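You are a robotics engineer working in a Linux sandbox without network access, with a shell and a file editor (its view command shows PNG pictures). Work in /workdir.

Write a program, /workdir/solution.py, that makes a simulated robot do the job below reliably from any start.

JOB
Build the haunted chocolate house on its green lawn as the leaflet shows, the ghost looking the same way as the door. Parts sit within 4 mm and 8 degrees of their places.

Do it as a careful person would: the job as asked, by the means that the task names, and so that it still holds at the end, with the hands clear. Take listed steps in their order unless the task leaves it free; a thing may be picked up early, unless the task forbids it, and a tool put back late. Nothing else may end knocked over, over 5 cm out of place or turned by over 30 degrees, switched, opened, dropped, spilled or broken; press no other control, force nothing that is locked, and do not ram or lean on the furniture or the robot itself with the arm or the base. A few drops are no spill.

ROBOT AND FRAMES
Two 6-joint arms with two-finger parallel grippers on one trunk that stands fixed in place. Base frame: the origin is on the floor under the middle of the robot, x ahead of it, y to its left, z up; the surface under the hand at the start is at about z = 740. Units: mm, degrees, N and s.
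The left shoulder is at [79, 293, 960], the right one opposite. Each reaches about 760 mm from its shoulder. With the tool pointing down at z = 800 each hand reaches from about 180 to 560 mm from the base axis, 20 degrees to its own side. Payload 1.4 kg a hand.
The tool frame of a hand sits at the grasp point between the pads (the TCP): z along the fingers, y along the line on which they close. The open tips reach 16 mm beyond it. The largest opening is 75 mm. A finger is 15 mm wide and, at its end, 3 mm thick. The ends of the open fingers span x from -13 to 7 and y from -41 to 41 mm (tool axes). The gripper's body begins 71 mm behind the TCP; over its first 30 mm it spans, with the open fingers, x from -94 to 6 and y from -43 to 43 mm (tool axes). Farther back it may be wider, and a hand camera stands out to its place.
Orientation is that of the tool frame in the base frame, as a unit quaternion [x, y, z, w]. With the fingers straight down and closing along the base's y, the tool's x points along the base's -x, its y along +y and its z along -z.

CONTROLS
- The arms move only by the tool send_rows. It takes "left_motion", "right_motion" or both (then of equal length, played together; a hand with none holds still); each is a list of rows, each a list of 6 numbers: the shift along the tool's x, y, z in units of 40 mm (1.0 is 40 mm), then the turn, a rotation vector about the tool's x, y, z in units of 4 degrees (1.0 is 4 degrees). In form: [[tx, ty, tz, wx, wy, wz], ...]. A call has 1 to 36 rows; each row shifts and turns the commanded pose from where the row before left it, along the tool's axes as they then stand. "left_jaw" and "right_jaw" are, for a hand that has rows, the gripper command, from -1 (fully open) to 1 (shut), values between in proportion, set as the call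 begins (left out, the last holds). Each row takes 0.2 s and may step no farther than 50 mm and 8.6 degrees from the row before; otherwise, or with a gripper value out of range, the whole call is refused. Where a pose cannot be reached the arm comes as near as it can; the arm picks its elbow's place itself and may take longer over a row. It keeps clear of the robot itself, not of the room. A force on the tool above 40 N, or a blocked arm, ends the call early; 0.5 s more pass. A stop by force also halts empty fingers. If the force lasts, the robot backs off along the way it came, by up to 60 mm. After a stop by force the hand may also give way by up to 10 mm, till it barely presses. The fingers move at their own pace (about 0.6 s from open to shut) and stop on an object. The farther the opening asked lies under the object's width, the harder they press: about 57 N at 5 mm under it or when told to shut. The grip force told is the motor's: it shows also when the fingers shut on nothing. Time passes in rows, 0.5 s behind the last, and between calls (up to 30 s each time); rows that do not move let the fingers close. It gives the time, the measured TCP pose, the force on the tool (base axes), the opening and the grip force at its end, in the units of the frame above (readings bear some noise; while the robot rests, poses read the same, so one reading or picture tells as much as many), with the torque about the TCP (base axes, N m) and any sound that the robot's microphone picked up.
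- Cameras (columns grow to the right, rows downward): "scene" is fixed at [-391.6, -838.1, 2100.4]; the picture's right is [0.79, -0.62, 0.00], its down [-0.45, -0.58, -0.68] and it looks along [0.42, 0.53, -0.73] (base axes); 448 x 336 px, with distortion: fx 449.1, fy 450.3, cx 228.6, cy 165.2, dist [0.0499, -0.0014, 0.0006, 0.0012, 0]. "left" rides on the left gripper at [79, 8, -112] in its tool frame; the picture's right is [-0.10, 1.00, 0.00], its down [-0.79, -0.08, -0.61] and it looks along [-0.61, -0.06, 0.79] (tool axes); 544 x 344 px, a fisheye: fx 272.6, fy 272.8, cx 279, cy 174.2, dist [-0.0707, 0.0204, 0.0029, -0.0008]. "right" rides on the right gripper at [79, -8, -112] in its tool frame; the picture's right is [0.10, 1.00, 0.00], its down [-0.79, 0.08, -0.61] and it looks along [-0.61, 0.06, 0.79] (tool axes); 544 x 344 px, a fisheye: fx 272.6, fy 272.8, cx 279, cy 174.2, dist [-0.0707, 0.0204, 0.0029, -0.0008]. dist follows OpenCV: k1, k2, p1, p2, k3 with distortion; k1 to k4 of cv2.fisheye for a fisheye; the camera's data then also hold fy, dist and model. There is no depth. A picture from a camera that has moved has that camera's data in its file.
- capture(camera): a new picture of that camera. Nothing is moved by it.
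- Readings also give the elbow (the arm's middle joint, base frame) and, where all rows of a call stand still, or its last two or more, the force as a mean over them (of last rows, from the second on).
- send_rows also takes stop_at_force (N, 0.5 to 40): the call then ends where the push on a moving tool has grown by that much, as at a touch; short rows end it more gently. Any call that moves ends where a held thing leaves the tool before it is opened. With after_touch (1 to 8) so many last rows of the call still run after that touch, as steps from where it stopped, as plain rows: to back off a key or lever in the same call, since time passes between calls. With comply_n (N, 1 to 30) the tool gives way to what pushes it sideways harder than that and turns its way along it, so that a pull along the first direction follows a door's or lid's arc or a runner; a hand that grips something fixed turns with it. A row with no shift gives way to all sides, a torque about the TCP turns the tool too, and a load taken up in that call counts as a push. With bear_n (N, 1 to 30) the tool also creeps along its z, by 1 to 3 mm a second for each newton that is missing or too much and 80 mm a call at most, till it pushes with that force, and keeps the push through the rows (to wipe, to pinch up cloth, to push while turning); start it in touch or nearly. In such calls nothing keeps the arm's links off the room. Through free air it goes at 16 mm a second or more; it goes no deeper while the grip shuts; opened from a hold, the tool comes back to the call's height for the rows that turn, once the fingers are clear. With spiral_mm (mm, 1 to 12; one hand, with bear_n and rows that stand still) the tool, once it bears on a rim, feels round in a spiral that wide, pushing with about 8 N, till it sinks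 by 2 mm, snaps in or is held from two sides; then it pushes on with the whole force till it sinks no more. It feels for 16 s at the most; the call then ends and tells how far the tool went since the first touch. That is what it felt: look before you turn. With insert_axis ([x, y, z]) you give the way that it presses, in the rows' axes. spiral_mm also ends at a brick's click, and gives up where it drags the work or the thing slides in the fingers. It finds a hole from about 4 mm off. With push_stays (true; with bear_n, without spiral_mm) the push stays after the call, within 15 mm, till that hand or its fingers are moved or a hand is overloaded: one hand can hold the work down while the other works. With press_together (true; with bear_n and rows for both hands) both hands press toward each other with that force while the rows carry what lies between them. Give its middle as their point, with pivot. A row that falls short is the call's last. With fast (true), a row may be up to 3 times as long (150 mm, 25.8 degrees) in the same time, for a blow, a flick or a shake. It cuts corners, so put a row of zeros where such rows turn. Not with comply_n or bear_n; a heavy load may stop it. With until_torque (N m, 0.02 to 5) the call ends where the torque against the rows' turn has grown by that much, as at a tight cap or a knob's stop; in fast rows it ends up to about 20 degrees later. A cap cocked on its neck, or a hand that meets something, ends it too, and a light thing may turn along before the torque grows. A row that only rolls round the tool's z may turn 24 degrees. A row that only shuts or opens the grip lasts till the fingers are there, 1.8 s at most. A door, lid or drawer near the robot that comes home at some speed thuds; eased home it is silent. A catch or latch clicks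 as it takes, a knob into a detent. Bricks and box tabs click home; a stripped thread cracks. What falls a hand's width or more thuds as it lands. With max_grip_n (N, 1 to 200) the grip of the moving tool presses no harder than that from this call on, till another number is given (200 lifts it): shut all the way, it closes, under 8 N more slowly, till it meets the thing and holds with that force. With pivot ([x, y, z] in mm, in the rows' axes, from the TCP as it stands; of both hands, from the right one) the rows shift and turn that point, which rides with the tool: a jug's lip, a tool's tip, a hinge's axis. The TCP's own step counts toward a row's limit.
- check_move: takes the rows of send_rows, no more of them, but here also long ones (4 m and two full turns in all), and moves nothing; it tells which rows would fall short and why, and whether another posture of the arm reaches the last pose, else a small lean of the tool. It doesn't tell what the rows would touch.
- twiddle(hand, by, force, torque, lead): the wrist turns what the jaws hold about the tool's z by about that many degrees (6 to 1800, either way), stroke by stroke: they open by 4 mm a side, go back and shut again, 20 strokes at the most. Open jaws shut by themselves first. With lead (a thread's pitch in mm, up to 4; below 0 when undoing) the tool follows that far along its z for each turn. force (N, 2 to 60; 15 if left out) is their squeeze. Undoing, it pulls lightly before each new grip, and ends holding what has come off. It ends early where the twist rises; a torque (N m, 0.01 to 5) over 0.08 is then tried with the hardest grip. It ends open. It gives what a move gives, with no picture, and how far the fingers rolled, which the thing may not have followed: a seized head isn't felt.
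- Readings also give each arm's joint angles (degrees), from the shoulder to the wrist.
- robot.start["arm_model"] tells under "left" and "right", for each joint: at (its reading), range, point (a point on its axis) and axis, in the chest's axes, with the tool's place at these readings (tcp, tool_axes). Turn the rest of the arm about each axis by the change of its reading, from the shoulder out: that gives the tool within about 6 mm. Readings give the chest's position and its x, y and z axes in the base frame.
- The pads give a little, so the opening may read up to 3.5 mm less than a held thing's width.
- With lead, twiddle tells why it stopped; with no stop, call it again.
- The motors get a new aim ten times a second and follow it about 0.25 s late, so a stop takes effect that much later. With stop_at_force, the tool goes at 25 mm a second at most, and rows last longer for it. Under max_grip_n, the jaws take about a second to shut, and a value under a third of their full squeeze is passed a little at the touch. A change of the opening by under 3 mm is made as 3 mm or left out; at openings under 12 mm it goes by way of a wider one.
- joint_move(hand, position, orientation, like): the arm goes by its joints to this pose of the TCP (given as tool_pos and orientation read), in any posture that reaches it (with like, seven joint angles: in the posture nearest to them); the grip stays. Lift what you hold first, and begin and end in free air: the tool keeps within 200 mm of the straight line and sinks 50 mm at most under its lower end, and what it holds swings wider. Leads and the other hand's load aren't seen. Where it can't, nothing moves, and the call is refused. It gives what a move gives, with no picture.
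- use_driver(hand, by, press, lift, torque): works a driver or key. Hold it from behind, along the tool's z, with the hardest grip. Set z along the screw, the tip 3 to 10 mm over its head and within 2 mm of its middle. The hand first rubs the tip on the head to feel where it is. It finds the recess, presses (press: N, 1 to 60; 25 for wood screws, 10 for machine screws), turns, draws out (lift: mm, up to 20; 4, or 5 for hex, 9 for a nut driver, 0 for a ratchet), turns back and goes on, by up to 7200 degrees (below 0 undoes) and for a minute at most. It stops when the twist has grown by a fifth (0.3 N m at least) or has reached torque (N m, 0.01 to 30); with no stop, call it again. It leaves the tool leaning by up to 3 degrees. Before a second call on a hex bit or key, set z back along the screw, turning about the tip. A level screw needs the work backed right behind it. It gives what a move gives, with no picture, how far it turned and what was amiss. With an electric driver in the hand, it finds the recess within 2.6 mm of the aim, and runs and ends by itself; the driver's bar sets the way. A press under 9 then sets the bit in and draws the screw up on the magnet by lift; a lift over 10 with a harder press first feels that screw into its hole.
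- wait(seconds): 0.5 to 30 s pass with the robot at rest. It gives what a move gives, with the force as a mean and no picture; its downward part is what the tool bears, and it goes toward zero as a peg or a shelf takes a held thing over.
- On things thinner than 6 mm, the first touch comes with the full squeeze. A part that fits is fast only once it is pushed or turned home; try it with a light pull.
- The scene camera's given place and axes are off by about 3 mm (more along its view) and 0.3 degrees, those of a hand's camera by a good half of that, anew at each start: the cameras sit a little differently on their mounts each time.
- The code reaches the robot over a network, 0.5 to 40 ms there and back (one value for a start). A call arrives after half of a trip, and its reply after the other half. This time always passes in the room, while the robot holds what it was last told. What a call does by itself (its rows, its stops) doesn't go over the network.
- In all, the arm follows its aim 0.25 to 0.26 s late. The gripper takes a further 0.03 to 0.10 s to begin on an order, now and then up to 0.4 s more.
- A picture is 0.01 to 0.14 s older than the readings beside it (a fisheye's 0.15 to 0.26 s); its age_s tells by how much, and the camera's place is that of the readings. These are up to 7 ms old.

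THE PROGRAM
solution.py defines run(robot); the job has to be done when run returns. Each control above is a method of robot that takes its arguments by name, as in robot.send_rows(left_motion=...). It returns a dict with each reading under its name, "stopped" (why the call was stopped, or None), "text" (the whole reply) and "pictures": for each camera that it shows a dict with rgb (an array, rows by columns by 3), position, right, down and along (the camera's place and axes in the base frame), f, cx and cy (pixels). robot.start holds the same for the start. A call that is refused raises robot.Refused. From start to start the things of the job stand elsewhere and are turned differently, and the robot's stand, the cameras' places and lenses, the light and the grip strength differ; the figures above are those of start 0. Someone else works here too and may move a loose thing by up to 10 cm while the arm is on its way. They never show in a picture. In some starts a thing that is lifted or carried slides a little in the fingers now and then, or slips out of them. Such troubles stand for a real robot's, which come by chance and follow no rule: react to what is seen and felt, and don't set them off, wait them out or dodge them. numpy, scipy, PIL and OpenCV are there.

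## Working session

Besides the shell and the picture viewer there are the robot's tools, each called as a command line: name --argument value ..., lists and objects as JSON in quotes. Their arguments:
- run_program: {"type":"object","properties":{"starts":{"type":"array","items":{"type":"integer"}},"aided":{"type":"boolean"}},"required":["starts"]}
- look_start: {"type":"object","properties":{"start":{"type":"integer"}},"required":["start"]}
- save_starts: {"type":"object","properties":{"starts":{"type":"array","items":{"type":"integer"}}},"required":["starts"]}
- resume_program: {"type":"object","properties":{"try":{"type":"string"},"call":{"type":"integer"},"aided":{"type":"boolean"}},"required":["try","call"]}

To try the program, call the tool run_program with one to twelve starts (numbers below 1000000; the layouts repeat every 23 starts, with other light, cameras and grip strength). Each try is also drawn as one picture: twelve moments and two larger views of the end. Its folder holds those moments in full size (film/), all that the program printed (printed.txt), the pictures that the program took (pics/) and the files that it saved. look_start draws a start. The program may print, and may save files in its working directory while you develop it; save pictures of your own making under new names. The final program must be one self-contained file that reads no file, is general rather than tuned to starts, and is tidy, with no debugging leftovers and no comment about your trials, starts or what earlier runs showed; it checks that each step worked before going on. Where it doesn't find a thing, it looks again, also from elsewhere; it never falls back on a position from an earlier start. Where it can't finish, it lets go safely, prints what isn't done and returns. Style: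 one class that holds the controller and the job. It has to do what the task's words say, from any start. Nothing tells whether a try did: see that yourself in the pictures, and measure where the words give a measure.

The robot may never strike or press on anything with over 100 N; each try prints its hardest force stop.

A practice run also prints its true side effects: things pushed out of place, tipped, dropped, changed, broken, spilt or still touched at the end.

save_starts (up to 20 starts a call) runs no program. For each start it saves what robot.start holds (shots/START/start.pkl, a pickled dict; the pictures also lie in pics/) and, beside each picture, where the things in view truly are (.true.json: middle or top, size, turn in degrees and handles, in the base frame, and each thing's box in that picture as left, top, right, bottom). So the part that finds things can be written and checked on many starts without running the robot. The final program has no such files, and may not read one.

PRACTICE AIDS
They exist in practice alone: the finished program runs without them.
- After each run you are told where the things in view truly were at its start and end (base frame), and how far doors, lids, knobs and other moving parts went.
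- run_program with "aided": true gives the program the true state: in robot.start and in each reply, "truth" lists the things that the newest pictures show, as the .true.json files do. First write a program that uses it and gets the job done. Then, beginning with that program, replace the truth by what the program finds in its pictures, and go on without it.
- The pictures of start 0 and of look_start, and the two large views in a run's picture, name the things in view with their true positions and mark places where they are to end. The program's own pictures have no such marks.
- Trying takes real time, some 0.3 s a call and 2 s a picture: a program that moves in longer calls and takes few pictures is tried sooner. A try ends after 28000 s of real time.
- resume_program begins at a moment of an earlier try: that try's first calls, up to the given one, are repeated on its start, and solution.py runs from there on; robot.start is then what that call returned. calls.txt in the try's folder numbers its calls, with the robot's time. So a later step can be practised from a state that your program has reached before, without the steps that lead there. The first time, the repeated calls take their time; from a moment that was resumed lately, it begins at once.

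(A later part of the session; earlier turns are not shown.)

```bash
cd /workdir; cat src/p2*
```

```text
# ---------------------------------------------------------------- the job

RACK = (('tombstone', -28, -96), ('tombstone', 28, -96), ('side wall', 0, -48), ('side wall', 0, 0),
        ('door gable', 0, 48), ('moon gable', 0, 96))
LOOSE = ('roof', 'tower', 'spire', 'ghost', 'pumpkin')
TRAYS = ('lawn', 'block')
ROUND = ('tower', 'spire', 'ghost', 'pumpkin')
LEAFLET_AREA = (620, 960), (-200, 480)
SURVEY = ((560, -330, -20), (330, -330, 20), (330, -60, 30), (580, -60, 20),
          (580, 170, -20), (330, 170, -30), (380, 430, 40), (580, 420, -10))
RESTS = {}

# The leaflet's steps: each part with its place (x, y, z, heading) on the lawn; the spire's is on the tower.
STEPS = (('side wall', (-76, 22, 6, 90)), ('side wall', (26, 22, 6, 90)), ('moon gable', (-25, 63, 6, 0)),
         ('door gable', (-25, -19, 6, 0)), ('roof', (-25, 22, 65.3, 0)), ('tower', (80, 32, 6, 0)),
         ('spire', (0, 0, 109, 0)), ('tombstone', (-54, -60, 6, 0)), ('tombstone', (-96, -60, 6, 0)),
         ('pumpkin', (28, -56, 6, 0)), ('ghost', (88, -48, 6, 0)))

# Half the width and the depth of each tab or peg.
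FOOT = {'side wall': (26, 10), 'moon gable': (40, 10), 'door gable': (40, 10), 'tombstone': (13, 10),
        'tower': (20, 10), 'spire': (13.5, 9), 'ghost': (14, 10), 'pumpkin': (11, 10)}

# Grasps: the grasp point, the hand's headings, the width between the pads, the most that they may open beyond it
# and a cost. A tray is pinched by the web between two of its holes.
FACES, EDGES, ALL_ROUND = (0, 180), (90, 270), range(0, 360, 15)
GRASPS = {
    'side wall': [((0, 0, 54), FACES, 8, 24, 0), ((-14, 0, 54), FACES, 8, 24, 0.6), ((14, 0, 54), FACES, 8, 24, 0.6),
                  ((0, 0, 54), EDGES, 72, 3, 4)],
    'moon gable': [((0, 0, 88), FACES, 8, 24, 0)],
    'door gable': [((0, 0, 88), FACES, 8, 24, 0)],
    'tombstone': [((0, 0, 38), FACES, 8, 24, 0), ((0, 0, 47), FACES, 8, 24, 0.7),
                  ((0, 0, 36), EDGES, 30, 24, 0.2)],
    'roof': [((0, 0, 81), EDGES, 19, 24, 0), ((0, 0, 87), FACES, 19, 24, 0.5),
             ((0, 0, 86), (45, 225), 26.5, 24, 1.5), ((0, 0, 86), (135, 315), 26.5, 24, 1.5)],
    'tower': [((0, 0, 100), ALL_ROUND, 40, 24, 0)],
    'spire': [((0, 0, 22), ALL_ROUND, 46, 24, 0)],
    'ghost': [((0, 0, 33), ALL_ROUND, 31, 24, 0)],
    'pumpkin': [((0, 0, 31), ALL_ROUND, 39.5, 24, 0)],
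    'block': [((0, -24, 18), FACES, 39, 5, 0)],
    'lawn': [((46, 32, 16), EDGES, 31, 5, 0.3), ((-54, -39.5, 16), FACES, 32, 5, 0.6),
             ((84.3, -11.6, 16), (5.7, 185.7), 51, 15, 0), ((112, -48, 16), EDGES, 26, 14, 0.3),
             ((88, -72, 16), FACES, 26, 14, 0.3)],
}
LEANS = range(-72, 73, 8)
GRIP, DRAG_GRIP = 30.0, 60.0
HOPELESS, HANDING_ON, DRAG_COST = 40.0, 3.0, 2.5
RISE, DIP, WEB_DEPTH, FREE_AIR = 14.0, 5.0, 7.5, 16.0
DIP_STEPS = np.c_[np.sin(np.arange(1, 13) * np.pi / 3) * np.linspace(1.2, 2.4, 12), np.linspace(2.5, -4, 12)]
WIGGLE = np.array([(0, 2, 0, 0, 0, 1), (-2, 0, 0, 0, -1, 0), (0, -2, 0, 0, 0, -1), (2, 0, 0, 0, 1, 0), (0, 1, 0, 0, 0, -1),
                   (-1, 0, 0, 0, 1, 0), (0, -1, 0, 0, 0, 1), (1, 0, 0, 0, -1, 0), (0, 0, 0, 0, 0, 0)])
ATTEMPTS = 12
WAY_STEPS = np.array([0, 7, 15, 25, 36, 50, 65, 82, 100, 125])
AROUND = turn(Z, np.arange(0, 360, 30))[:, :3, 0]
# How far the shoulder lifts at the start and at the end of a way, and how steeply.
ARCHES = [(0, 0, 1)] + [(*lifts, steepness) for steepness in (1, 3) for lifts in
                        ((10, 10), (22, 10), (10, 22), (22, 22), (36, 22), (22, 36), (36, 36), (55, 55))]
PARKED = np.array([-55.0, -15.0, 115.0, 80.0, 90.0, 0.0])
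# The shifts (x, y, heading) that a tray may be dragged by, and the cost of a step to a neighbouring one.
MOVES = np.stack(np.mgrid[-280:81:20, -240:241:20, -180:181:10], -1)
MOVE_COST = length(np.stack(np.mgrid[-1:2, -1:2, -1:2], -1) * [0.12, 0.12, 0.15])
ROW = np.array([40, 40, 40, 4, 4, 4])

FACE = np.array([(-5.5, -13, 43), (5.5, -13, 43), (0, -14.7, 33)])
FACINGS = np.arange(-180, 180, 2.0)
DRIFT = np.array([1.3, 1.3, 1.8, 0.25, 0.25, 0.22])
JOLT = np.array([4, 4, 4, 1, 1, 1])
OUTLINE_ERROR = np.diag(np.square([0.12, 0.12, 0.12, 0.1, 0.1, 0.1]))


def spread(*deviations):
    return np.diag(np.square(deviations, dtype=float))


def list_grasps(kind):
    """All grasps of a thing, with the tool's pose in its frame. On a tray the fingertips reach into its holes."""
    grasps, tip = [], skin(gripper_bodies(0.0)[-1], 2.0)
    tools = turn(Y, LEANS) @ DOWN
    for tool, points in zip(tools, apply(tools, tip)) if kind in TRAYS else ():
        sunk = points[points[:, 2] < points[:, 2].min() + WEB_DEPTH]
        tool[:3, 3] = -(sunk[:, 0].min() + sunk[:, 0].max()) / 2, 0, -sunk[:, 2].max()
    for point, headings, width, spare, cost in GRASPS.get(kind, ()):
        for heading, (lean, tool) in itertools.product(headings, zip(LEANS, tools)):
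            grasps.append(Record(point=point, pose=shift(*point) @ turn(Z, heading) @ tool, width=width, spare=spare,
                                 cost=cost + (lean / 35) ** 2 + 9 * (kind in TRAYS and lean > 0), failures=0))
    return grasps


class Builder:
    """Finds the parts, moves the arms and builds the house."""

    def __init__(self, robot):
        self.robot = robot
        self.reply = robot.start
        self.frames = []
        self.covariance = np.zeros((0, 0))
        self.arms = {hand: self.add_arm(hand) for hand in SIDE}
        self.busy = None
        self.things = []
        self.lawn, self.block, self.leaflet, self.tips = map(self.add_thing, (*TRAYS, 'leaflet', 'fingertips'))
        for kind, x, y in RACK:
            self.add_thing(kind, self.block, shift(x, y, 8), spread(0.4, 0.4, 0.1, 0.4, 0.1, 0.3))
        for kind in LOOSE:
            self.add_thing(kind)
        self.steps, self.block_home = [], None
        for kind, spot in STEPS:
            parts = [thing for thing in self.things if thing.kind == kind]
            part = parts[sum(step[0].kind == kind for step in self.steps)]
            self.steps.append((part, self.steps[-1][0] if kind == 'spire' else self.lawn, spot))

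    # ------------------------------------------------------------ what is known: a tree of uncertain frames

    def add_frame(self, parent, pose, covariance, **more):
        size = len(self.covariance)
        frame = Record(parent=parent, pose=pose, span=slice(size, size + 6), arm=None)
        vars(frame).update(more)
        self.covariance = np.pad(self.covariance, (0, 6))
        self.covariance[frame.span, frame.span] = covariance
        self.frames.append(frame)
        return frame

    def add_arm(self, hand):
        tool = self.read_tool(hand)
        arm = Record(hand=hand, command=tool, joints=arm_joints(hand, tool), offsets=np.zeros(6), held=None, grasp=None,
                     gap=self.reply[hand + '_finger_gap'], table=np.array([5.0, 0.26, -0.45], np.float32))
        arm.mount = between(tool, self.camera_pose(self.reply['pictures'][hand]))
        arm.base = self.add_frame(None, np.eye(4), spread(7, 5, 5, 0.4, 0.4, 0.3))
        arm.chain = self.add_frame(arm.base, np.eye(4), spread(*[2.2] * 6), arm=arm)
        arm.flange = self.add_frame(arm.chain, np.eye(4), spread(3, 2.5, 4, 0.5, 0.5, 0.5))
        arm.tool = self.add_frame(arm.flange, np.eye(4), spread(*DRIFT))
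        arm.camera = self.add_frame(arm.tool, arm.mount, spread(1.4, 1.4, 1.8, 0.17, 0.17, 0.17))
        return arm

    def add_thing(self, kind, parent=None, pose=None, covariance=0.0):
        thing = self.add_frame(parent, pose, covariance, kind=kind, number=len(self.things), shape=MODELS[kind],
                               support=0.0, shown=0, missed=False, attempts=0, face=np.zeros(len(FACINGS)),
                               grasps=list_grasps(kind))
        self.things.append(thing)
        return thing

    def read_tool(self, hand):
        pose = shift(*self.reply[hand + '_tool_pos'])
        pose[:3, :3] = Rotation.from_quat(self.reply[hand + '_orientation']).as_matrix()
        return pose

    @staticmethod
    def camera_pose(picture):
        pose = shift(*picture['position'])
        pose[:3, :3] = Rotation.from_matrix(np.array([picture[k] for k in ('right', 'down', 'along')]).T).as_matrix()
        return pose

    def locate(self, frame):
        """A frame's pose in the room, and the small step in the room's axes that each error gives it."""
        if frame is None:
            return np.eye(4), np.zeros((6, len(self.covariance)))
        pose, rates = self.locate(frame.parent)
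        if frame.arm:
            arm = frame.arm
            *joints, pose = pose @ np.array(arm_frames(arm.hand, arm.joints + arm.offsets))
            rates[:, frame.span] = np.transpose([adjoint(joint)[:, 3 + axis] for joint, axis in zip(joints, JOINT_AXES)])
            rates[:, frame.span] *= joint_signs(arm.hand)
        else:
            pose = pose @ frame.pose
            rates[:, frame.span] = adjoint(pose)
        return pose, rates

    def place(self, frame):
        if frame is None:
            return np.eye(4)
        own = arm_frames(frame.arm.hand, frame.arm.joints + frame.arm.offsets)[-1] if frame.arm else frame.pose
        return self.place(frame.parent) @ own

    def relative(self, base, frame):
        """A frame's pose in another, and the small step in its own axes that each error gives it."""
        (base_pose, base_rates), (pose, rates) = self.locate(base), self.locate(frame)
        return between(base_pose, pose), adjoint(np.linalg.inv(pose)) @ (rates - base_rates)

    def known(self, frame):
        return frame is None or (frame.pose is not None and self.known(frame.parent))

    def family(self, thing):
        return [thing] + [member for child in self.things if child.parent is thing for member in self.family(child)]

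    def correct(self, errors):
        for frame in self.frames:
            if frame.arm:
                frame.arm.offsets = frame.arm.offsets + errors[frame.span]
            elif frame.pose is not None and errors[frame.span].any():
                frame.pose = frame.pose @ as_pose(errors[frame.span])

    def remember(self):
        return ([(frame.parent, frame.pose) for frame in self.frames], [arm.offsets for arm in self.arms.values()],
                self.covariance.copy())

    def restore(self, memory):
        for frame, (parent, pose) in zip(self.frames, memory[0]):
            frame.parent, frame.pose = parent, pose
        for arm, offsets in zip(self.arms.values(), memory[1]):
            arm.offsets = offsets
        self.covariance = memory[2].copy()

    def loosen(self, frame, covariance):
        self.covariance[frame.span, frame.span] += covariance

    def renew(self, frame, kept, covariance):
        """Keeps a part of a frame's error, given as a matrix, and adds a new one."""
        self.covariance[frame.span] = kept @ self.covariance[frame.span]
        self.covariance[:, frame.span] = self.covariance[:, frame.span] @ kept.T
        self.loosen(frame, covariance)

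    def reset(self, frame, parent, pose, covariance):
        frame.parent, frame.pose = parent, pose
        self.renew(frame, np.zeros((6, 6)), covariance)

    def hand_over(self, thing, parent):
        """Makes a thing move with another frame from now on."""
        thing.pose, rates = self.relative(parent, thing)
        thing.parent = parent
        change = np.eye(len(self.covariance))
        change[thing.span] = rates
        self.covariance = change @ self.covariance @ change.T

    def follow(self, arm, joints):
        """Takes new joint readings. The part of the arm's error that holds for one posture fades as the arm moves."""
        moved = length(joints - arm.joints)
        kept = np.exp(-moved / 60) * (0.7 + 0.3 * np.exp(-moved))
        arm.joints = joints
        arm.tool.pose = as_pose(kept * as_step(arm.tool.pose))
        self.renew(arm.tool, kept * np.eye(6), spread(*DRIFT) * (1 - kept ** 2))

    # ------------------------------------------------------------ seeing

    def make_view(self, arm, picture):
        self.follow(arm, arm_joints(arm.hand, self.camera_pose(picture) @ np.linalg.inv(arm.mount)))
        rgb = picture['rgb'].astype(np.float32)
        view = Record(arm=arm, joints=arm.joints, lens=picture, rgb=rgb, gripper=dark(gripper_bodies(arm.gap, 2.0)))
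        shade = shades(cv2.GaussianBlur(rgb, (0, 0), 0.8))
        view.table = self.table_shade(view, shade)
        shade -= view.table
        odds = np.stack([likeness(shade, colour) ** 7 / COLOUR_VOLUME[colour] for colour in COLOUR.values()])
        view.odds = odds / (odds.sum(0) + 2.0)
        return view

    def table_shade(self, view, shade):
        """The commonest light wooden shade where the table should show; it gives the picture's exposure and cast."""
        height, width = shade.shape[:2]
        pixels = np.stack(np.meshgrid(np.arange(4, width, 8), np.arange(4, height, 8)), -1).reshape(-1, 2)
        rays, camera = to_rays(view.lens, pixels), self.place(view.arm.camera)
        heading = rays @ camera[:3, :3].T
        spots = camera[:3, 3] + heading * ((TABLE - camera[2, 3]) / np.minimum(heading[:, 2], -0.01))[:, None]
        values = shade[pixels[:, 1], pixels[:, 0]]
        bare = ((np.abs(spots[:, 0] - 450) < 250) & (np.abs(spots[:, 1]) < 650) & (rays[:, 2] > 0.55)
                & np.isinf(self.cast(view, rays)[0]) & (values[:, 1] > 0.05) & (values[:, 2] < -0.25) & (values[:, 0] > 4.3))
        if bare.sum() >= 20:
            values = values[bare]
            alike = length((values[:, None, 1:] - values[:, 1:]) / (0.03, 0.05)) < 1
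            values = values[alike[alike.sum(1).argmax()]]
            view.arm.table = np.r_[np.percentile(values[:, 0], 70), values[:, 1:].mean(0)].astype(np.float32)
        return view.arm.table

    def cast(self, view, rays):
        """The depth, the colour and the number of the thing that each ray meets first (-1: none, or the gripper)."""
        camera = self.place(view.arm.camera)
        depth, _ = first_hits(view.gripper, np.linalg.inv(view.arm.camera.pose), rays)
        colour, owner = np.where(np.isinf(depth), -1, COLOUR['black']), np.full(len(rays), -1)
        for number, thing in enumerate(self.things):
            if self.known(thing):
                reach, piece = first_hits(thing.shape, between(camera, self.place(thing)), rays)
                nearer = reach < depth
                depth[nearer], colour[nearer], owner[nearer] = reach[nearer], thing.shape.colours[piece[nearer]], number
        return depth, colour, owner

    def outline(self, view, things, spacing=4.0):
        """The points where the picture should show a border between two colours on these things."""
        camera, parts = self.place(view.arm.camera), []
        for thing in things:
            pose = between(camera, self.place(thing))
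            points, pixels, normals, piece, crease = contour(thing.shape, pose, view.lens, spacing)
            wall = ((pixels - to_pixels(view.lens, apply(pose, points - [0, 0, 10]))) * normals).sum(1)
            parts.append((np.full(len(points), thing.number), points, pixels, normals, crease, wall,
                          thing.shape.colours[piece], length(apply(pose, points))))
        owner, points, pixels, normals, crease, wall, inner, depth = map(np.concatenate, zip(*parts))
        framed = ((pixels > 5) & (pixels < np.array(view.rgb.shape[1::-1]) - 6)).all(1) & (inner != COLOUR['wood'])
        framed &= length(pixels - (view.lens['cx'], view.lens['cy'])) < 268
        framed &= (inner != COLOUR['hole']) | (wall < 0.3) | (wall > 2.5)  # a sliver of a hole's wall blurs its rim
        line = Record(owner=owner, crease=crease, points=points, pixels=pixels, normals=normals, inner=inner, depth=depth)
        line = self.select(line, framed)
        probes = line.pixels + np.array([-2.0, 0.7, 2.5])[:, None, None] * line.normals
        depth, colour, owner = (values.reshape(3, -1) for values in self.cast(view, to_rays(view.lens, probes.reshape(-1, 2))))
        line.outer = np.where(colour[2] == COLOUR['wood'], -1, colour[2])
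        own = (owner[0] == line.owner) & (colour[0] == line.inner)
        free = ((colour[1:] != line.inner) & ((depth[1:] > line.depth - 3) | (owner[1:] == line.owner))).all(0)
        free = np.where(line.crease, (owner[2] == line.owner) & (np.abs(depth[1] - line.depth) < 3), free)
        alike = (line.inner == COLOUR['grey']) & (line.outer == COLOUR['hole'])
        return self.select(line, own & free & ~alike & (colour[1] == colour[2]) & (colour[2] != COLOUR['black']))

    @staticmethod
    def select(line, chosen):
        return Record(**{name: values[chosen] for name, values in vars(line).items()})

    def members(self, view, line):
        """For each thing on an outline: the thing, its points' places in the outline, its pose and its error rates."""
        for number in np.unique(line.owner):
            thing = self.things[number]
            yield (thing, line.owner == number, *self.relative(view.arm.camera, thing))

    def align(self, view, line):
        """Searches the likely errors, the most telling first, for those that lay an outline on its colours.

        Returns them with the match (up to 1).
        """
        line = self.select(line, np.unique(np.linspace(0, len(line.owner) - 1, 120).astype(int)))
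        rates = np.zeros((len(line.owner), 2, len(self.covariance)))
        for _, own, pose, errors in self.members(view, line):
            rates[own] = pixel_rates(view.lens, pose, line.points[own]) @ errors
        across = (rates * line.normals[..., None]).sum(1)
        sizes, shapes = np.linalg.eigh(across @ self.covariance @ across.T)
        sizes, shapes = np.sqrt(np.maximum(sizes[:-7:-1], 1e-9)), shapes[:, :-7:-1]
        modes = self.covariance @ across.T @ shapes / sizes
        moves, sizes = rates @ modes, sizes / np.sqrt(len(shapes))
        hollow = line.inner == COLOUR['hole']
        colour, normals = np.where(hollow, line.outer, line.inner), np.where(hollow[:, None], -line.normals, line.normals)
        height, width = view.rgb.shape[:2]

        def match(amounts, apart):
            pixels = line.pixels + np.einsum('pak,nk->npa', moves, amounts)
            total = 0
            for offset in (-apart, -apart / 2, apart / 2, apart):
                column, row = np.moveaxis(np.rint(pixels + offset * normals).astype(int), -1, 0)
                total = total - np.sign(offset) * view.odds[colour, row.clip(0, height - 1), column.clip(0, width - 1)]
            return total.mean(1) / 2 - 0.006 * (amounts ** 2).sum(1)

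        amounts = np.zeros(len(sizes))
        rough = float(np.clip(1.5 * sizes[2], 3, 10))
        for pair, apart, span in (([0, 1], rough, 3.3), ([2, 3], rough, 3.0), ([0, 1], 4, 1.0), ([4, 5], 3, 3.0),
                                  ([2, 3], 3, 1.0), ([0, 1], 3, 0.3)):
            counts = np.minimum(span * sizes[pair] / (apart / 3), 22).astype(int)
            trials = np.tile(amounts, ((2 * counts + 1).prod(), 1))
            trials[:, pair] += list(itertools.product(*(np.linspace(-span, span, 2 * n + 1) * (n > 0) for n in counts)))
            amounts = trials[match(trials, apart).argmax()]
        return modes @ amounts, match(amounts[None], 3)[0]

    def fit(self, view, things):
        """Updates everything with the edges of these things. Returns the share of their outline that was met."""
        for thing in things:
            thing.support, thing.shown = 0.0, 0
        line = self.outline(view, things)
        if len(line.owner) < 10:
            return 0.0
        errors, _ = self.align(view, line)
        self.correct(errors)
        size = len(errors)
        for reach in (6, 3, 2):
            line = self.outline(view, things)
            if len(line.owner) < 10:
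                return 0.0
            misses, quality = find_edges(view, line.pixels, line.normals, line.inner, line.outer, reach)
            members = [(thing, own, (pixel_rates(view.lens, pose, line.points[own]) * line.normals[own, :, None]).sum(1), rates)
                       for thing, own, pose, rates in self.members(view, line)]
            left, change = misses.copy(), np.zeros(size)
            for tolerance in (reach / 2, reach / 3, reach / 5):
                weights = np.where(quality > 0.08, quality, 0) / (1 + (left / tolerance) ** 2) ** 2 / 0.35 ** 2
                information, pull = np.zeros((size, size)), np.zeros(size)
                for _, own, across, rates in members:
                    weighted = across.T * weights[own]
                    damping = np.linalg.inv(np.eye(6) + weighted @ across @ OUTLINE_ERROR)
                    information += rates.T @ damping @ weighted @ across @ rates
                    pull += rates.T @ damping @ weighted @ misses[own]
                after = np.linalg.solve(np.eye(size) + self.covariance @ information, self.covariance)
                change = after @ (pull + information @ errors) - errors
                for _, own, across, rates in members:
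                    left[own] = misses[own] - across @ rates @ change
            self.correct(change)
            errors = errors + change
        self.covariance = (after + after.T) / 2
        met = (quality > 0.12) & (np.abs(left) < 1.0)
        for thing, own, _, _ in members:
            thing.support, thing.shown = met[own].mean(), own.sum()
        view.fits = getattr(view, 'fits', []) + [(line, misses, quality, left)]
        return met.mean()

    def try_fit(self, view, thing, enough):
        """Fits a thing and all that it carries; keeps the result only if enough of the outline is met."""
        memory = self.remember()
        support = self.fit(view, self.family(thing))
        if support < enough:
            self.restore(memory)
        return support

    def calibrate(self, view):
        """Finds how the camera sits on its hand from the open fingertips in its picture."""
        without_tips = Record(**dict(vars(view), gripper=dark(gripper_bodies(OPEN, 2.0)[:-2])))
        self.reset(self.tips, view.arm.tool, np.eye(4), spread(0.7, 0.2, 0.7, 0.3, 0.3, 0.3))
        self.try_fit(without_tips, self.tips, 0.5)
        self.reset(self.tips, None, None, 0.0)

    def read_face(self, view, ghost):
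        """Adds up, for every way that the ghost may look, how dark the places of its eyes and mouth are."""
        pose = between(self.place(view.arm.camera), self.place(ghost))
        spots = apply(turn(Z, FACINGS), FACE)
        outward = unit(spots * [1, 1, 0]) @ pose[:3, :3].T
        seen = apply(pose, spots)
        depth, _, owner = self.cast(view, unit(seen).reshape(-1, 3))
        facing = -(unit(seen) * outward).sum(-1)
        weight = np.clip(4 * facing - 0.6, 0, 1) * (owner == ghost.number).reshape(facing.shape)
        bright = cv2.GaussianBlur(shades(view.rgb)[..., 0], (0, 0), max(0.5, 350 / length(pose[:3, 3])))
        above, centre, below = (sample(bright, to_pixels(view.lens, apply(pose, spots + [0, 0, z]))) for z in (5.5, 0, -5.5))
        pixels = to_pixels(view.lens, seen)
        weight *= ((pixels > 5) & (pixels < np.array(bright.shape[::-1]) - 6)).all(-1)
        ghost.face += (weight * (np.clip(np.minimum(above, below) - centre, 0, 0.8) - 0.04)).sum(1)

    def candidates(self, thing, views):
        """Poses on the table at which the thing's colours show in these views, the best first."""
        members = [(member.shape, between(self.place(thing), self.place(member))) for member in self.family(thing)]
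        inside = np.vstack([apply(pose, (corners + corners.mean(0)) / 2) for shape, pose in members
                            for corners, colour in shape.pieces[:shape.bodies] if colour != 'wood'])
        corners = np.vstack([apply(pose, shape.corners) for shape, pose in members])
        colours = sorted({colour for shape, _ in members for colour in shape.colours} - {COLOUR['wood']})
        thing.pose = None
        maps = []
        for view in views:
            self.follow(view.arm, view.joints)
            rows, columns = np.mgrid[1:view.rgb.shape[0]:3, 1:view.rgb.shape[1]:3]
            pixels = np.c_[columns.ravel(), rows.ravel()]
            _, colour, _ = self.cast(view, to_rays(view.lens, pixels))
            bare = ((colour < 0) & (length(pixels - (view.lens['cx'], view.lens['cy'])) < 268)).reshape(rows.shape)
            odds = cv2.blur(view.odds[colours].sum(0), (3, 3))[rows, columns]
            maps.append((np.linalg.inv(self.place(view.arm.camera)), view.lens, np.pad(np.dstack([odds * bare, bare]),
                                                                                       ((1, 1), (1, 1), (0, 0)))))
        found = []
        for rest in RESTS.get(thing.kind, [np.eye(4)]):
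            inner, outer = apply(rest, inside), apply(rest, corners)
            inner = inner[np.linspace(0, len(inner) - 1, 16).astype(int)]
            outer = outer[(outer @ AROUND.T).argmax(0)]
            outer = outer * [1, 1, 0] + [0, 0, inner[:, 2].mean()] + AROUND * (8 + 0.2 * (outer * AROUND).sum(1))[:, None]
            stride = 0.22 * np.ptp(outer[:, :2], axis=0).min() if thing.kind in ROUND else 0.12 * np.ptp(outer[:, :2], axis=0).min()
            area = LEAFLET_AREA if thing is self.leaflet else WORK_AREA
            grid = np.stack(np.meshgrid(np.arange(*area[0], stride), np.arange(*area[1], stride), TABLE), -1).reshape(-1, 3)
            for yaw in self.yaws(thing, rest, 30):
                points = (grid[:, None] + apply(turn(Z, yaw), np.vstack([inner, outer]))).astype(np.float32)
                total = sum(sample(image.astype(np.float32), (to_pixels(lens, apply(camera.astype(np.float32), points)) + 2) / 3)
                            for camera, lens, image in maps)
                within, without = total[:, :len(inner)].sum(1), total[:, len(inner):].sum(1)
                score = within[:, 0] / (within[:, 1] + 0.3 * len(inner)) - without[:, 0] / (without[:, 1] + 1)
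                found += [(score[k], shift(*grid[k]) @ turn(Z, yaw), rest, stride) for k in np.argsort(-score)[:40]]
        best = []
        for score, stand, rest, stride in sorted(found, key=lambda entry: -entry[0]):
            if score > 0.08 and all(length((stand - other)[:3, 3]) > 3 * stride or rest is not other_rest
                                    for other, other_rest, _ in best):
                best.append((stand, rest, stride))
        return best[:4]

    def yaws(self, thing, rest, step):
        if thing is self.leaflet:
            return np.arange(-120, -59, step)
        upright = rest[2, 2] > 0.99
        return np.arange(0, 1 if thing.kind in ROUND and upright else 180 if thing.kind == 'roof' and upright else 360, step)

    def suppose(self, thing, stand, rest, stride):
        """Puts a thing on the table in the mind, about a stride from where it may be."""
        spin = 0 if thing.kind in ROUND and rest[2, 2] > 0.99 else 7
        carry = adjoint(np.linalg.inv(rest))
        self.reset(thing, None, stand @ rest, carry @ spread(stride, stride, 0.3, 0.1, 0.1, spin) @ carry.T)
        thing.face = np.zeros(len(FACINGS))

    def seek(self, thing, views):
        """Finds a thing on the table in these views. It stays unknown unless its outline is met well."""
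        thing.parent, thing.pose = None, np.eye(4)
        guesses = self.candidates(thing, views)
        blank, best = self.remember(), (0.0, None)
        for stand, rest, stride in guesses:
            self.suppose(thing, stand, rest, stride)
            sizes = []
            for view in views:
                self.follow(view.arm, view.joints)
                sizes.append(len(self.outline(view, self.family(thing)).owner))
            ranked = [views[k] for k in np.argsort(sizes)[::-1] if sizes[k] >= 12]
            if not ranked:
                continue
            self.follow(ranked[0].arm, ranked[0].joints)
            matches = []
            for yaw in self.yaws(thing, rest, 15):
                self.suppose(thing, shift(*stand[:3, 3]) @ turn(Z, yaw), rest, stride)
                line = self.outline(ranked[0], self.family(thing), spacing=7.0)
                if len(line.owner) >= 6:
                    errors, match = self.align(ranked[0], line)
                    matches.append((match, thing.pose @ as_pose(errors[thing.span] * [1, 1, 0, 0, 0, 1]) if rest[2, 2] > 0.99
                                    else thing.pose))
            for _, pose in sorted(matches, key=lambda entry: -entry[0])[:3]:
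                self.suppose(thing, pose @ np.linalg.inv(rest), rest, stride)
                met = shown = 0
                for view in ranked[:5]:
                    self.follow(view.arm, view.joints)
                    support = self.try_fit(view, thing, 0.55)
                    count = sum(member.shown for member in self.family(thing))
                    met, shown = met + support * count, shown + count
                if met / (shown + 8) > best[0]:
                    best = met / (shown + 8), self.remember()
                self.restore(blank)
            self.restore(blank)
            if best[0] > 0.7:
                break
        thing.trust = best[0]
        if best[0] > 0.5:
            self.restore(best[1])
            thing.missed = False
        else:
            self.restore(blank)
        for arm in self.arms.values():
            self.follow(arm, arm_joints(arm.hand, self.read_tool(arm.hand)))
        return thing.pose is not None
```

```bash
cd /workdir; cat src/p3*
```

```text
    def look(self, arm):
        """Takes a picture and follows every thing that it should show."""
        view = self.make_view(arm, self.robot.capture(camera=arm.hand)['pictures'][arm.hand])
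        for thing in self.things:
            if thing is not self.leaflet and self.known(thing) and (thing.parent is None or thing is arm.held):
                self.track(view, thing)
        for thing in self.family(self.lawn)[1:]:
            if thing.shown > 25 and not self.lawn.missed:
                thing.missed = False
                if thing.support < 0.6:
                    self.track(view, thing)
        return view

    def track(self, view, thing):
        """Fits a thing where it was, or where it has slid if that meets clearly more of its outline."""
        before, family = self.remember(), self.family(thing)
        support = self.try_fit(view, thing, 0.45)
        seen = [(member.support, member.shown) for member in family]
        shown = sum(member.shown for member in family)
        if shown and support < 0.85:
            steady, enough = self.remember(), max(0.6, support + 0.15)
            self.restore(before)
            self.loosen(thing, self.slack(thing))
            self.loosen(view.arm.tool, spread(*JOLT) * (thing is self.lawn))
            slid = self.try_fit(view, thing, enough)
            if slid >= enough:
                support = slid
            else:
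                self.restore(steady)
                for member, values in zip(family, seen):
                    member.support, member.shown = values
        if support >= 0.45 or shown > 25:
            thing.missed = support < 0.45
        if thing.kind == 'ghost' and support >= 0.45:
            self.read_face(view, thing)

    def slack(self, thing):
        """How a thing may have slid or leaned: on the table, between the fingers or in its place."""
        if thing.parent is None:
            axes = np.kron(np.eye(2), thing.pose[:3, :3].T)
            return axes @ spread(6, 6, 0, 0, 0, 0 if thing.kind in ROUND else 4) @ axes.T
        if any(thing is arm.held for arm in self.arms.values()):
            axes = adjoint(np.linalg.inv(thing.pose))
            return axes @ spread(1.5, 0.3, 1.5, 0.3, 4, 0.3) @ axes.T + spread(0, 0, 4, 0, 0, 0)
        return spread(2, 5, 2, 2, 2, 2) if thing.kind == 'roof' else spread(0.3, 0.3, 1.5, 3, 1.5, 0.3)

    # ------------------------------------------------------------ planning

    def joints_for(self, arm, tools):
        """The joint readings at which the tool truly has these poses."""
        nominal = np.linalg.inv(arm.base.pose) @ tools @ np.linalg.inv(arm.flange.pose @ arm.tool.pose)
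        return arm_joints(arm.hand, nominal) - arm.offsets

    def tool_at(self, arm, joints):
        return arm.base.pose @ arm_frames(arm.hand, joints + arm.offsets)[-1] @ arm.flange.pose @ arm.tool.pose

    def obstacles(self, *without):
        """All that stands about, as models with their poses."""
        left_out = {member.number for thing in (*without, *(arm.held for arm in self.arms.values())) if thing
                    for member in self.family(thing)}
        found = [(LEAFLET_SPACE if thing is self.leaflet else thing.shape, self.place(thing))
                 for thing in self.things if self.known(thing) and thing.number not in left_out]
        if self.leaflet.pose is None:
            found.append((UNSEEN_LEAFLET, np.eye(4)))
        if self.lawn.pose is None or self.block.pose is None:
            found.append((UNSEEN_SPACE, np.eye(4)))
        return found + [(ROBOT_SLAB, np.eye(4))]

    def bulk(self, thing, pose):
        """A thing at a pose as obstacles to the fingers; they may reach into a tray's holes."""
        return [(member.shape, pose @ between(self.place(thing), self.place(member)))
                for member in self.family(thing) if member.kind not in TRAYS]

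    @staticmethod
    def load(thing, pose):
        """Points on a thing that lies in the hand at this pose."""
        return apply(pose, SKINS[thing.kind]) if thing else NO_LOAD

    def clearance(self, arm, joints, gap, obstacles, load=NO_LOAD):
        """The room left about the arm and its load in each of these postures."""
        frames = arm.base.pose @ np.array(arm_frames(arm.hand, joints + arm.offsets))
        elbow, bend, wrist = frames[2:5, :, :3, 3]
        links = np.stack([(elbow + bend) / 2, (elbow + 3 * bend) / 4, bend, wrist, wrist + 40 * frames[4, :, :3, 0]], 1)
        room = np.minimum(distances(obstacles, links), links[..., 2] - TABLE).min(1) - 42
        return np.minimum(room, hand_room(self.tool_at(arm, joints), gap, obstacles, load))

    def way_out(self, arm, tool, gap, obstacles, load=NO_LOAD, upright=False):
        """The best straight way from a pose into free air, as its cost and its shift; None if there is none."""
        up, back = np.array([0, 0, 1.0]), -tool[:3, 2]
        aside = np.vstack([0.2 * AROUND[::3], 0.6 * AROUND])
        headings = unit(np.vstack([up, back, up + back, up + aside] if not upright else [up]))
        poses = np.tile(tool, (len(headings), len(WAY_STEPS), 1, 1))
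        poses[..., :3, 3] += headings[:, None] * WAY_STEPS[:, None]
        joints = self.joints_for(arm, poses)
        reached = np.minimum.accumulate(joint_room(joints), axis=1) > 1
        if not reached.any():
            return None
        clear = np.full(reached.shape, -FAR)
        clear[reached] = self.clearance(arm, joints[reached], gap, obstacles, load)
        ways = []
        for heading, room, postures in zip(headings, clear, joints):
            safe = np.minimum.accumulate(room) > min(room[0], 3) - 0.4
            for k in np.flatnonzero(safe & (room >= FREE_AIR) & (WAY_STEPS >= 35)):
                cost = (6 / (room[1:k + 1].clip(0, 12) + 1)).sum() / 5 + 1 - heading[2] + abs(WAY_STEPS[k] - 65) / 150
                ways.append((cost, heading * WAY_STEPS[k], postures[k]))
        for cost, way, posture in sorted(ways, key=lambda way: way[0])[:25]:
            if self.in_free_air(arm, posture, gap, obstacles, load):
                return cost, way
        return None

    def in_free_air(self, arm, posture, gap, obstacles, load):
        """Whether the shoulder can lift the hand clear of everything from here."""
        lifted = posture - np.outer([0, 2, 4, 7, 10, 14, 19], [0, 1, 0, 0, 0, 0])
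        return self.clearance(arm, lifted, gap, obstacles, load).min() >= FREE_AIR - 2

    def opening(self, arm, thing, pose, grasp):
        """The opening that leaves the fingers most room about a thing at this pose, and that room."""
        joints, others = self.joints_for(arm, pose @ grasp.pose)[None], self.obstacles(thing)
        own = self.bulk(thing, pose)
        gaps = np.unique(np.minimum(grasp.width + np.minimum([24, 16, 10, 6], grasp.spare), OPEN))
        rooms = [min(self.clearance(arm, joints, gap, others)[0] - 1.5, self.clearance(arm, joints, gap, own)[0] + 0.5,
                     (gap - grasp.width) / 2) + gap / 100 for gap in gaps]
        if self.clearance(arm, joints, grasp.width, others)[0] < 2.5:
            return gaps[-1], 0.0
        return gaps[np.argmax(rooms)], max(rooms)

    def berth(self, arm, thing, pose, grasp):
        """How a hand comes to a thing at this pose and leaves, empty and loaded; None if it can't."""
        tool = pose @ grasp.pose
        joint_margin = joint_room(self.joints_for(arm, tool))
        if not joint_margin > 2:
            return None
        gap, room = self.opening(arm, thing, pose, grasp)
        if room < 1.5:
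            return None
        others, dragged = self.obstacles(thing), thing.kind in TRAYS
        empty = self.way_out(arm, tool, gap, others + self.bulk(thing, pose), upright=dragged)
        loaded = empty if dragged else empty and self.way_out(arm, shift(z=RISE) @ tool, grasp.width, others,
                                                              self.load(thing, np.linalg.inv(grasp.pose)))
        if not loaded:
            return None
        sight = np.linspace((tool @ arm.mount)[:3, 3], tool[:3, 3] - [0, 0, 0 if dragged else 15], 40)[:-4]
        hidden = distances(others, sight).min() < 0
        return Record(gap=gap, empty=empty[1], loaded=loaded[1],
                      cost=3 / room + 8 / joint_margin + empty[0] + loaded[0] + 2 * hidden)

    def plan(self, thing, path, goals, margin=3.0):
        """The best hand and grasp to take a thing along a path and on to one of the goals; None if there is none."""
        grasps, options = thing.grasps, []
        poses = np.array([grasp.pose for grasp in grasps])
        for arm in self.arms.values():
            tools = np.array([*path, *goals])[:, None] @ poses
            rooms = np.minimum(*(joint_room(self.joints_for(arm, shift(z=z) @ tools)) for z in (0, 2 * RISE)))
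            first, last = rooms[:len(path)].min(0), rooms[len(path):]
            for goal, k in zip(*np.nonzero(np.minimum(first, last) > margin)):
                cost = grasps[k].cost + grasps[k].failures + 0.3 * (arm is not self.busy)
                options.append((cost + 8 / first[k] + 8 / last[goal, k], cost, arm.hand, k, goal))
        berths, plans, tried = {}, [], set()
        for _, cost, hand, k, goal in sorted(options):
            arm, ends = self.arms[hand], []
            if len(plans) >= 6 or len(berths) > 400 or plans and len(berths) > 80:
                break
            if (hand, k) in tried:
                continue
            for end in (goals[goal], path[0]):
                key = hand, np.round(end @ poses[k], 1).tobytes()
                if key not in berths:
                    berths[key] = self.berth(arm, thing, end, grasps[k])
                if not berths[key]:
                    break
                ends.append(berths[key])
            else:
                tried.add((hand, k))
                postures = self.joints_for(arm, path @ poses[k])
                if self.clearance(arm, postures, grasps[k].width, self.obstacles(thing))[1:].min(initial=FAR) > 6:
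                    cost += ends[0].cost + ends[1].cost
                    plans.append(Record(arm=arm, thing=thing, grasp=grasps[k], start=ends[1], cost=cost))
        return min(plans, key=lambda plan: plan.cost, default=None)

    def strain(self, thing, poses, costs=0.0, obstacles=()):
        """A rough cost of holding a thing at these poses, by pose, arm and grasp; grasps that come to the same are one."""
        grasps = np.array([grasp.pose for grasp in thing.grasps])
        useful = np.isfinite(costs + np.zeros(len(grasps)))
        strain = np.full((len(poses), 2, len(grasps)), HOPELESS)
        tools = np.array(poses)[:, None] @ grasps[useful]
        free = (distances(obstacles, apply(tools, HAND_BACK[:, :3])) - HAND_BACK[:, 3]).min(-1) > 12 if obstacles else 1
        for k, arm in enumerate(self.arms.values()):
            strain[:, k, useful] = 10 / (free * joint_room(self.joints_for(arm, tools)) - 4).clip(10 / HOPELESS)
        headings = 1 if thing.kind in ('door gable', 'ghost') else len(GRASPS[thing.kind][0][1])
        return (strain + costs).reshape(len(poses), -1, headings, len(LEANS)).min(2).reshape(len(poses), -1)

    def grasp_costs(self, thing, pose):
        """What each grasp costs, with the room that it leaves to the hand among the parts on the lawn."""
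        built = self.bulk(self.lawn, self.lawn.pose) + [(self.lawn.shape, self.lawn.pose)]
        rooms = [hand_room(pose @ grasp.pose, grasp.width + 8, built) if grasp.cost < 5 else 0 for grasp in thing.grasps]
        return np.array([grasp.cost + 8 / (min(room, 12) - 2) if room > 3 else np.inf
                         for grasp, room in zip(thing.grasps, rooms)])

    def effort(self, lawns, blocks):
        """How hard the steps left would be for each pose of the lawn, and each of the block while the gables are taken."""
        memory, total = self.remember(), np.zeros((len(lawns), len(blocks)))
        for thing, base, spot in self.steps:
            if not self.seated(thing, base, spot):
                seat = self.seats(thing, spot)[0]
                goal = self.place(base) @ seat
                placing = self.strain(thing, lawns @ between(self.lawn.pose, goal), self.grasp_costs(thing, goal),
                                      self.obstacles(thing, self.lawn) if thing.kind == 'tombstone' else ())
                racked = thing.parent is self.block
                taking = self.strain(thing, blocks @ thing.pose if racked and 'gable' in thing.kind else [self.place(thing)])
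                total += (placing[:, None] + taking.clip(max=HOPELESS if racked else HANDING_ON)).min(-1).clip(max=HOPELESS)
                thing.parent, thing.pose = base, seat
        self.restore(memory)
        return total

    def drag_path(self, tray, cost_at):
        """The poses along which to drag a tray to where the given cost and the way cost least; one pose if it stays."""
        poses = turn(Z, MOVES[..., 2]) @ shift(*-tray.pose[:3, 3]) @ tray.pose
        poses[..., :3, 3] = tray.pose[:3, 3] + MOVES * [1, 1, 0]
        here = tuple(np.argwhere(~MOVES.any(-1))[0])
        cells = poses.reshape(-1, 4, 4)
        room = table_room(self.obstacles(tray), apply(cells, rim(tray.shape))).min(-1).reshape(poses.shape[:3])
        free = room > min(9, room[here] - 1)
        free[free] = self.strain(tray, poses[free], [np.inf if grasp.cost > 1.2 else 0 for grasp in tray.grasps]).min(1) < 8
        free[here] = True
        regions, _ = ndimage.label(free, np.ones((3, 3, 3)))
        ends = (regions == regions[here]) & ~(MOVES % (40, 40, 20) if tray is self.lawn else 0 * MOVES).any(-1)
        costs, crowding = np.full(room.shape, np.inf), 1 / room.clip(3, 30) - 1 / 30
        costs[ends] = cost_at(poses[ends]) + 20 * crowding[ends]
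        costs[here] -= DRAG_COST
        ahead = costs
        for _ in range(40):
            onward = ndimage.grey_erosion(ahead, structure=-MOVE_COST, mode='constant', cval=np.inf) + 3 * crowding
            ahead = np.where(free, np.minimum(costs, onward), np.inf)
        path, ahead = [here], np.pad(ahead, 1, constant_values=np.inf)
        while costs[path[-1]] > ahead[tuple(np.add(path[-1], 1))]:
            onward = ahead[tuple(slice(k, k + 3) for k in path[-1])] + np.where(MOVE_COST > 0, MOVE_COST, np.inf)
            path.append(tuple(np.add(path[-1], np.unravel_index(onward.argmin(), onward.shape)) - 1))
        return poses[tuple(np.transpose(path))]

    def route(self, arm, start, goal):
        """Postures from one in free air to another, over an arch as high as the things between them need."""
        obstacles, load = self.obstacles(), self.load(arm.held, arm.held and arm.held.pose)
        best, lift = (-np.inf, None), np.eye(6)[1]
        for first, second, steepness in ARCHES:
            corners = [start, *[start - first * lift] * steepness, *[goal - second * lift] * steepness, goal]
            path = BPoly(np.array(corners)[:, None], [0, 1])(np.linspace(0, 1, 41))
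            if joint_room(path[1:-1]).min() >= min(0, *joint_room(path[[0, -1]])):
                room = self.clearance(arm, path, arm.gap, obstacles, load)
                spots = self.tool_at(arm, path)[:, :3, 3]
                needed = np.minimum(*(min(room[end], FREE_AIR) - 3 + 0.12 * length(spots - spots[end]) for end in (0, -1)))
                spare = (room - needed.clip(max=25)).min()
                if spare >= 0:
                    return path
                best = max(best, (spare, path), key=lambda entry: entry[0])
        if best[0] < -9:
            raise RuntimeError('there is no clear way')
        return best[1]

    # ------------------------------------------------------------ moving

    def play(self, arm, postures, gap=None, pressing=False, **options):
        """Sends one row for each posture, and takes the readings. Returns how far the tool trails, in its own axes."""
        poses = [arm.command, *arm_frames(arm.hand, np.array(postures))[-1]]
        rows = [(as_step(between(*pair)) / ROW).tolist() for pair in zip(poses, poses[1:])]
        if not np.isfinite(rows).all():
            raise RuntimeError('a pose is out of reach')
        if gap is not None:
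            options[arm.hand + '_jaw'] = float(np.clip(1 - 2 * gap / OPEN, -1, 1))
        for first in range(0, len(rows), 36):
            self.reply = self.robot.send_rows(**{arm.hand + '_motion': rows[first:first + 36]}, **options)
            arm.command, arm.gap = poses[min(first + 36, len(rows))], self.reply[arm.hand + '_finger_gap']
            tool = self.read_tool(arm.hand)
            self.follow(arm, arm_joints(arm.hand, tool))
            lag = as_step(between(arm.command, tool))
            if self.reply['stopped'] or length(lag[:3]) > 25:
                arm.command = tool
                raise RuntimeError('the arm was stopped')
        if not pressing:
            arm.command = arm.command @ as_pose(0.3 * lag.clip(-JOLT, JOLT))
        return lag

    def posture(self, arm):
        return arm_joints(arm.hand, arm.command)

    @staticmethod
    def paced(arm, path, speed=1.0):
        """Postures a row apart along a path, gentle at both ends. At speed 1 a row is 40 mm or 8 degrees."""
        if not np.isfinite(path).all():
            raise RuntimeError('a pose is out of reach')
        poses = arm_frames(arm.hand, path)[-1]
        steps = np.array([as_step(between(*pair)) for pair in zip(poses, poses[1:])])
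        sizes = length(steps[:, :3]) / 40, length(steps[:, 3:]) / 8, np.abs(np.diff(path, axis=0)).max(1) / 9
        run = np.r_[0, np.cumsum(np.max(sizes, 0) + 1e-6)]
        for count in itertools.count(1):
            pace = np.minimum(np.minimum(np.arange(count), np.arange(count)[::-1]) + 1, 3) / 3
            if pace.sum() * speed >= run[-1]:
                return list(np.transpose([np.interp(np.cumsum(pace) / pace.sum() * run[-1], run, column)
                                          for column in path.T]))

    def straight(self, arm, start, end, speed):
        """Postures a row apart on the straight line between two poses of the tool."""
        step = as_step(between(start, end))
        poses = np.array([start @ as_pose(share * step) for share in np.linspace(0, 1, 12)])
        return self.paced(arm, self.joints_for(arm, poses), speed)

    def slide(self, arm, tool, speed=0.5, **options):
        postures = self.straight(arm, self.tool_at(arm, self.posture(arm)), tool, speed)
        return self.play(arm, postures + postures[-1:], **options)

    def lead(self, arm, aim, tolerance, spot=np.eye(4)):
        """Leads a spot on the held thing, or else the tool, by sight to where aim() wants it."""
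        frame = arm.held or arm.tool
        for _ in range(5):
            goal = aim()
            miss = between(goal, self.place(frame) @ spot)[:3, 3]
            if (np.abs(miss) < tolerance).all():
                return
            if length(miss) < 6:
                arm.command = self.read_tool(arm.hand)
            self.slide(arm, goal @ between(self.place(frame) @ spot, self.place(arm.tool)), 0.4)
            self.look_holding(arm) if arm.held else self.look(arm)

    def relax(self, arm):
        """Takes the command back to where the tool is, so that it presses on nothing."""
        self.play(arm, self.paced(arm, np.array([self.posture(arm), arm.joints]), 0.4), pressing=True)

    def leave(self, arm):
        """Takes the hand, with what it holds, into free air."""
        load, start = self.load(arm.held, arm.held and arm.held.pose), self.posture(arm)
        obstacles, tool = self.obstacles(), self.tool_at(arm, start)
        if self.in_free_air(arm, start, arm.gap, obstacles, load):
            return
        raised = shift(z=RISE * (self.clearance(arm, start[None], arm.gap, obstacles, load)[0] < 1)) @ tool
        way = self.way_out(arm, raised, arm.gap, obstacles, load)
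        end = shift(*(way[1] if way else unit([0, 0, 1] - tool[:3, 2]) * 30)) @ raised
        self.play(arm, self.straight(arm, tool, raised, 0.25) + self.straight(arm, raised, end, 0.5))

    def travel(self, arm, joints, gap=None):
        """Brings an arm to a posture in free air, with the other arm out of its way."""
        if self.busy is not arm:
            idle, self.busy = self.arms[OTHER[arm.hand]], arm
            self.park(idle)
        self.leave(arm)
        postures = self.paced(arm, self.route(arm, self.posture(arm), joints))
        self.play(arm, postures + postures[-1:] * 2, gap)

    def park(self, arm):
        self.leave(arm)
        self.play(arm, self.paced(arm, self.route(arm, self.posture(arm), PARKED)))
```

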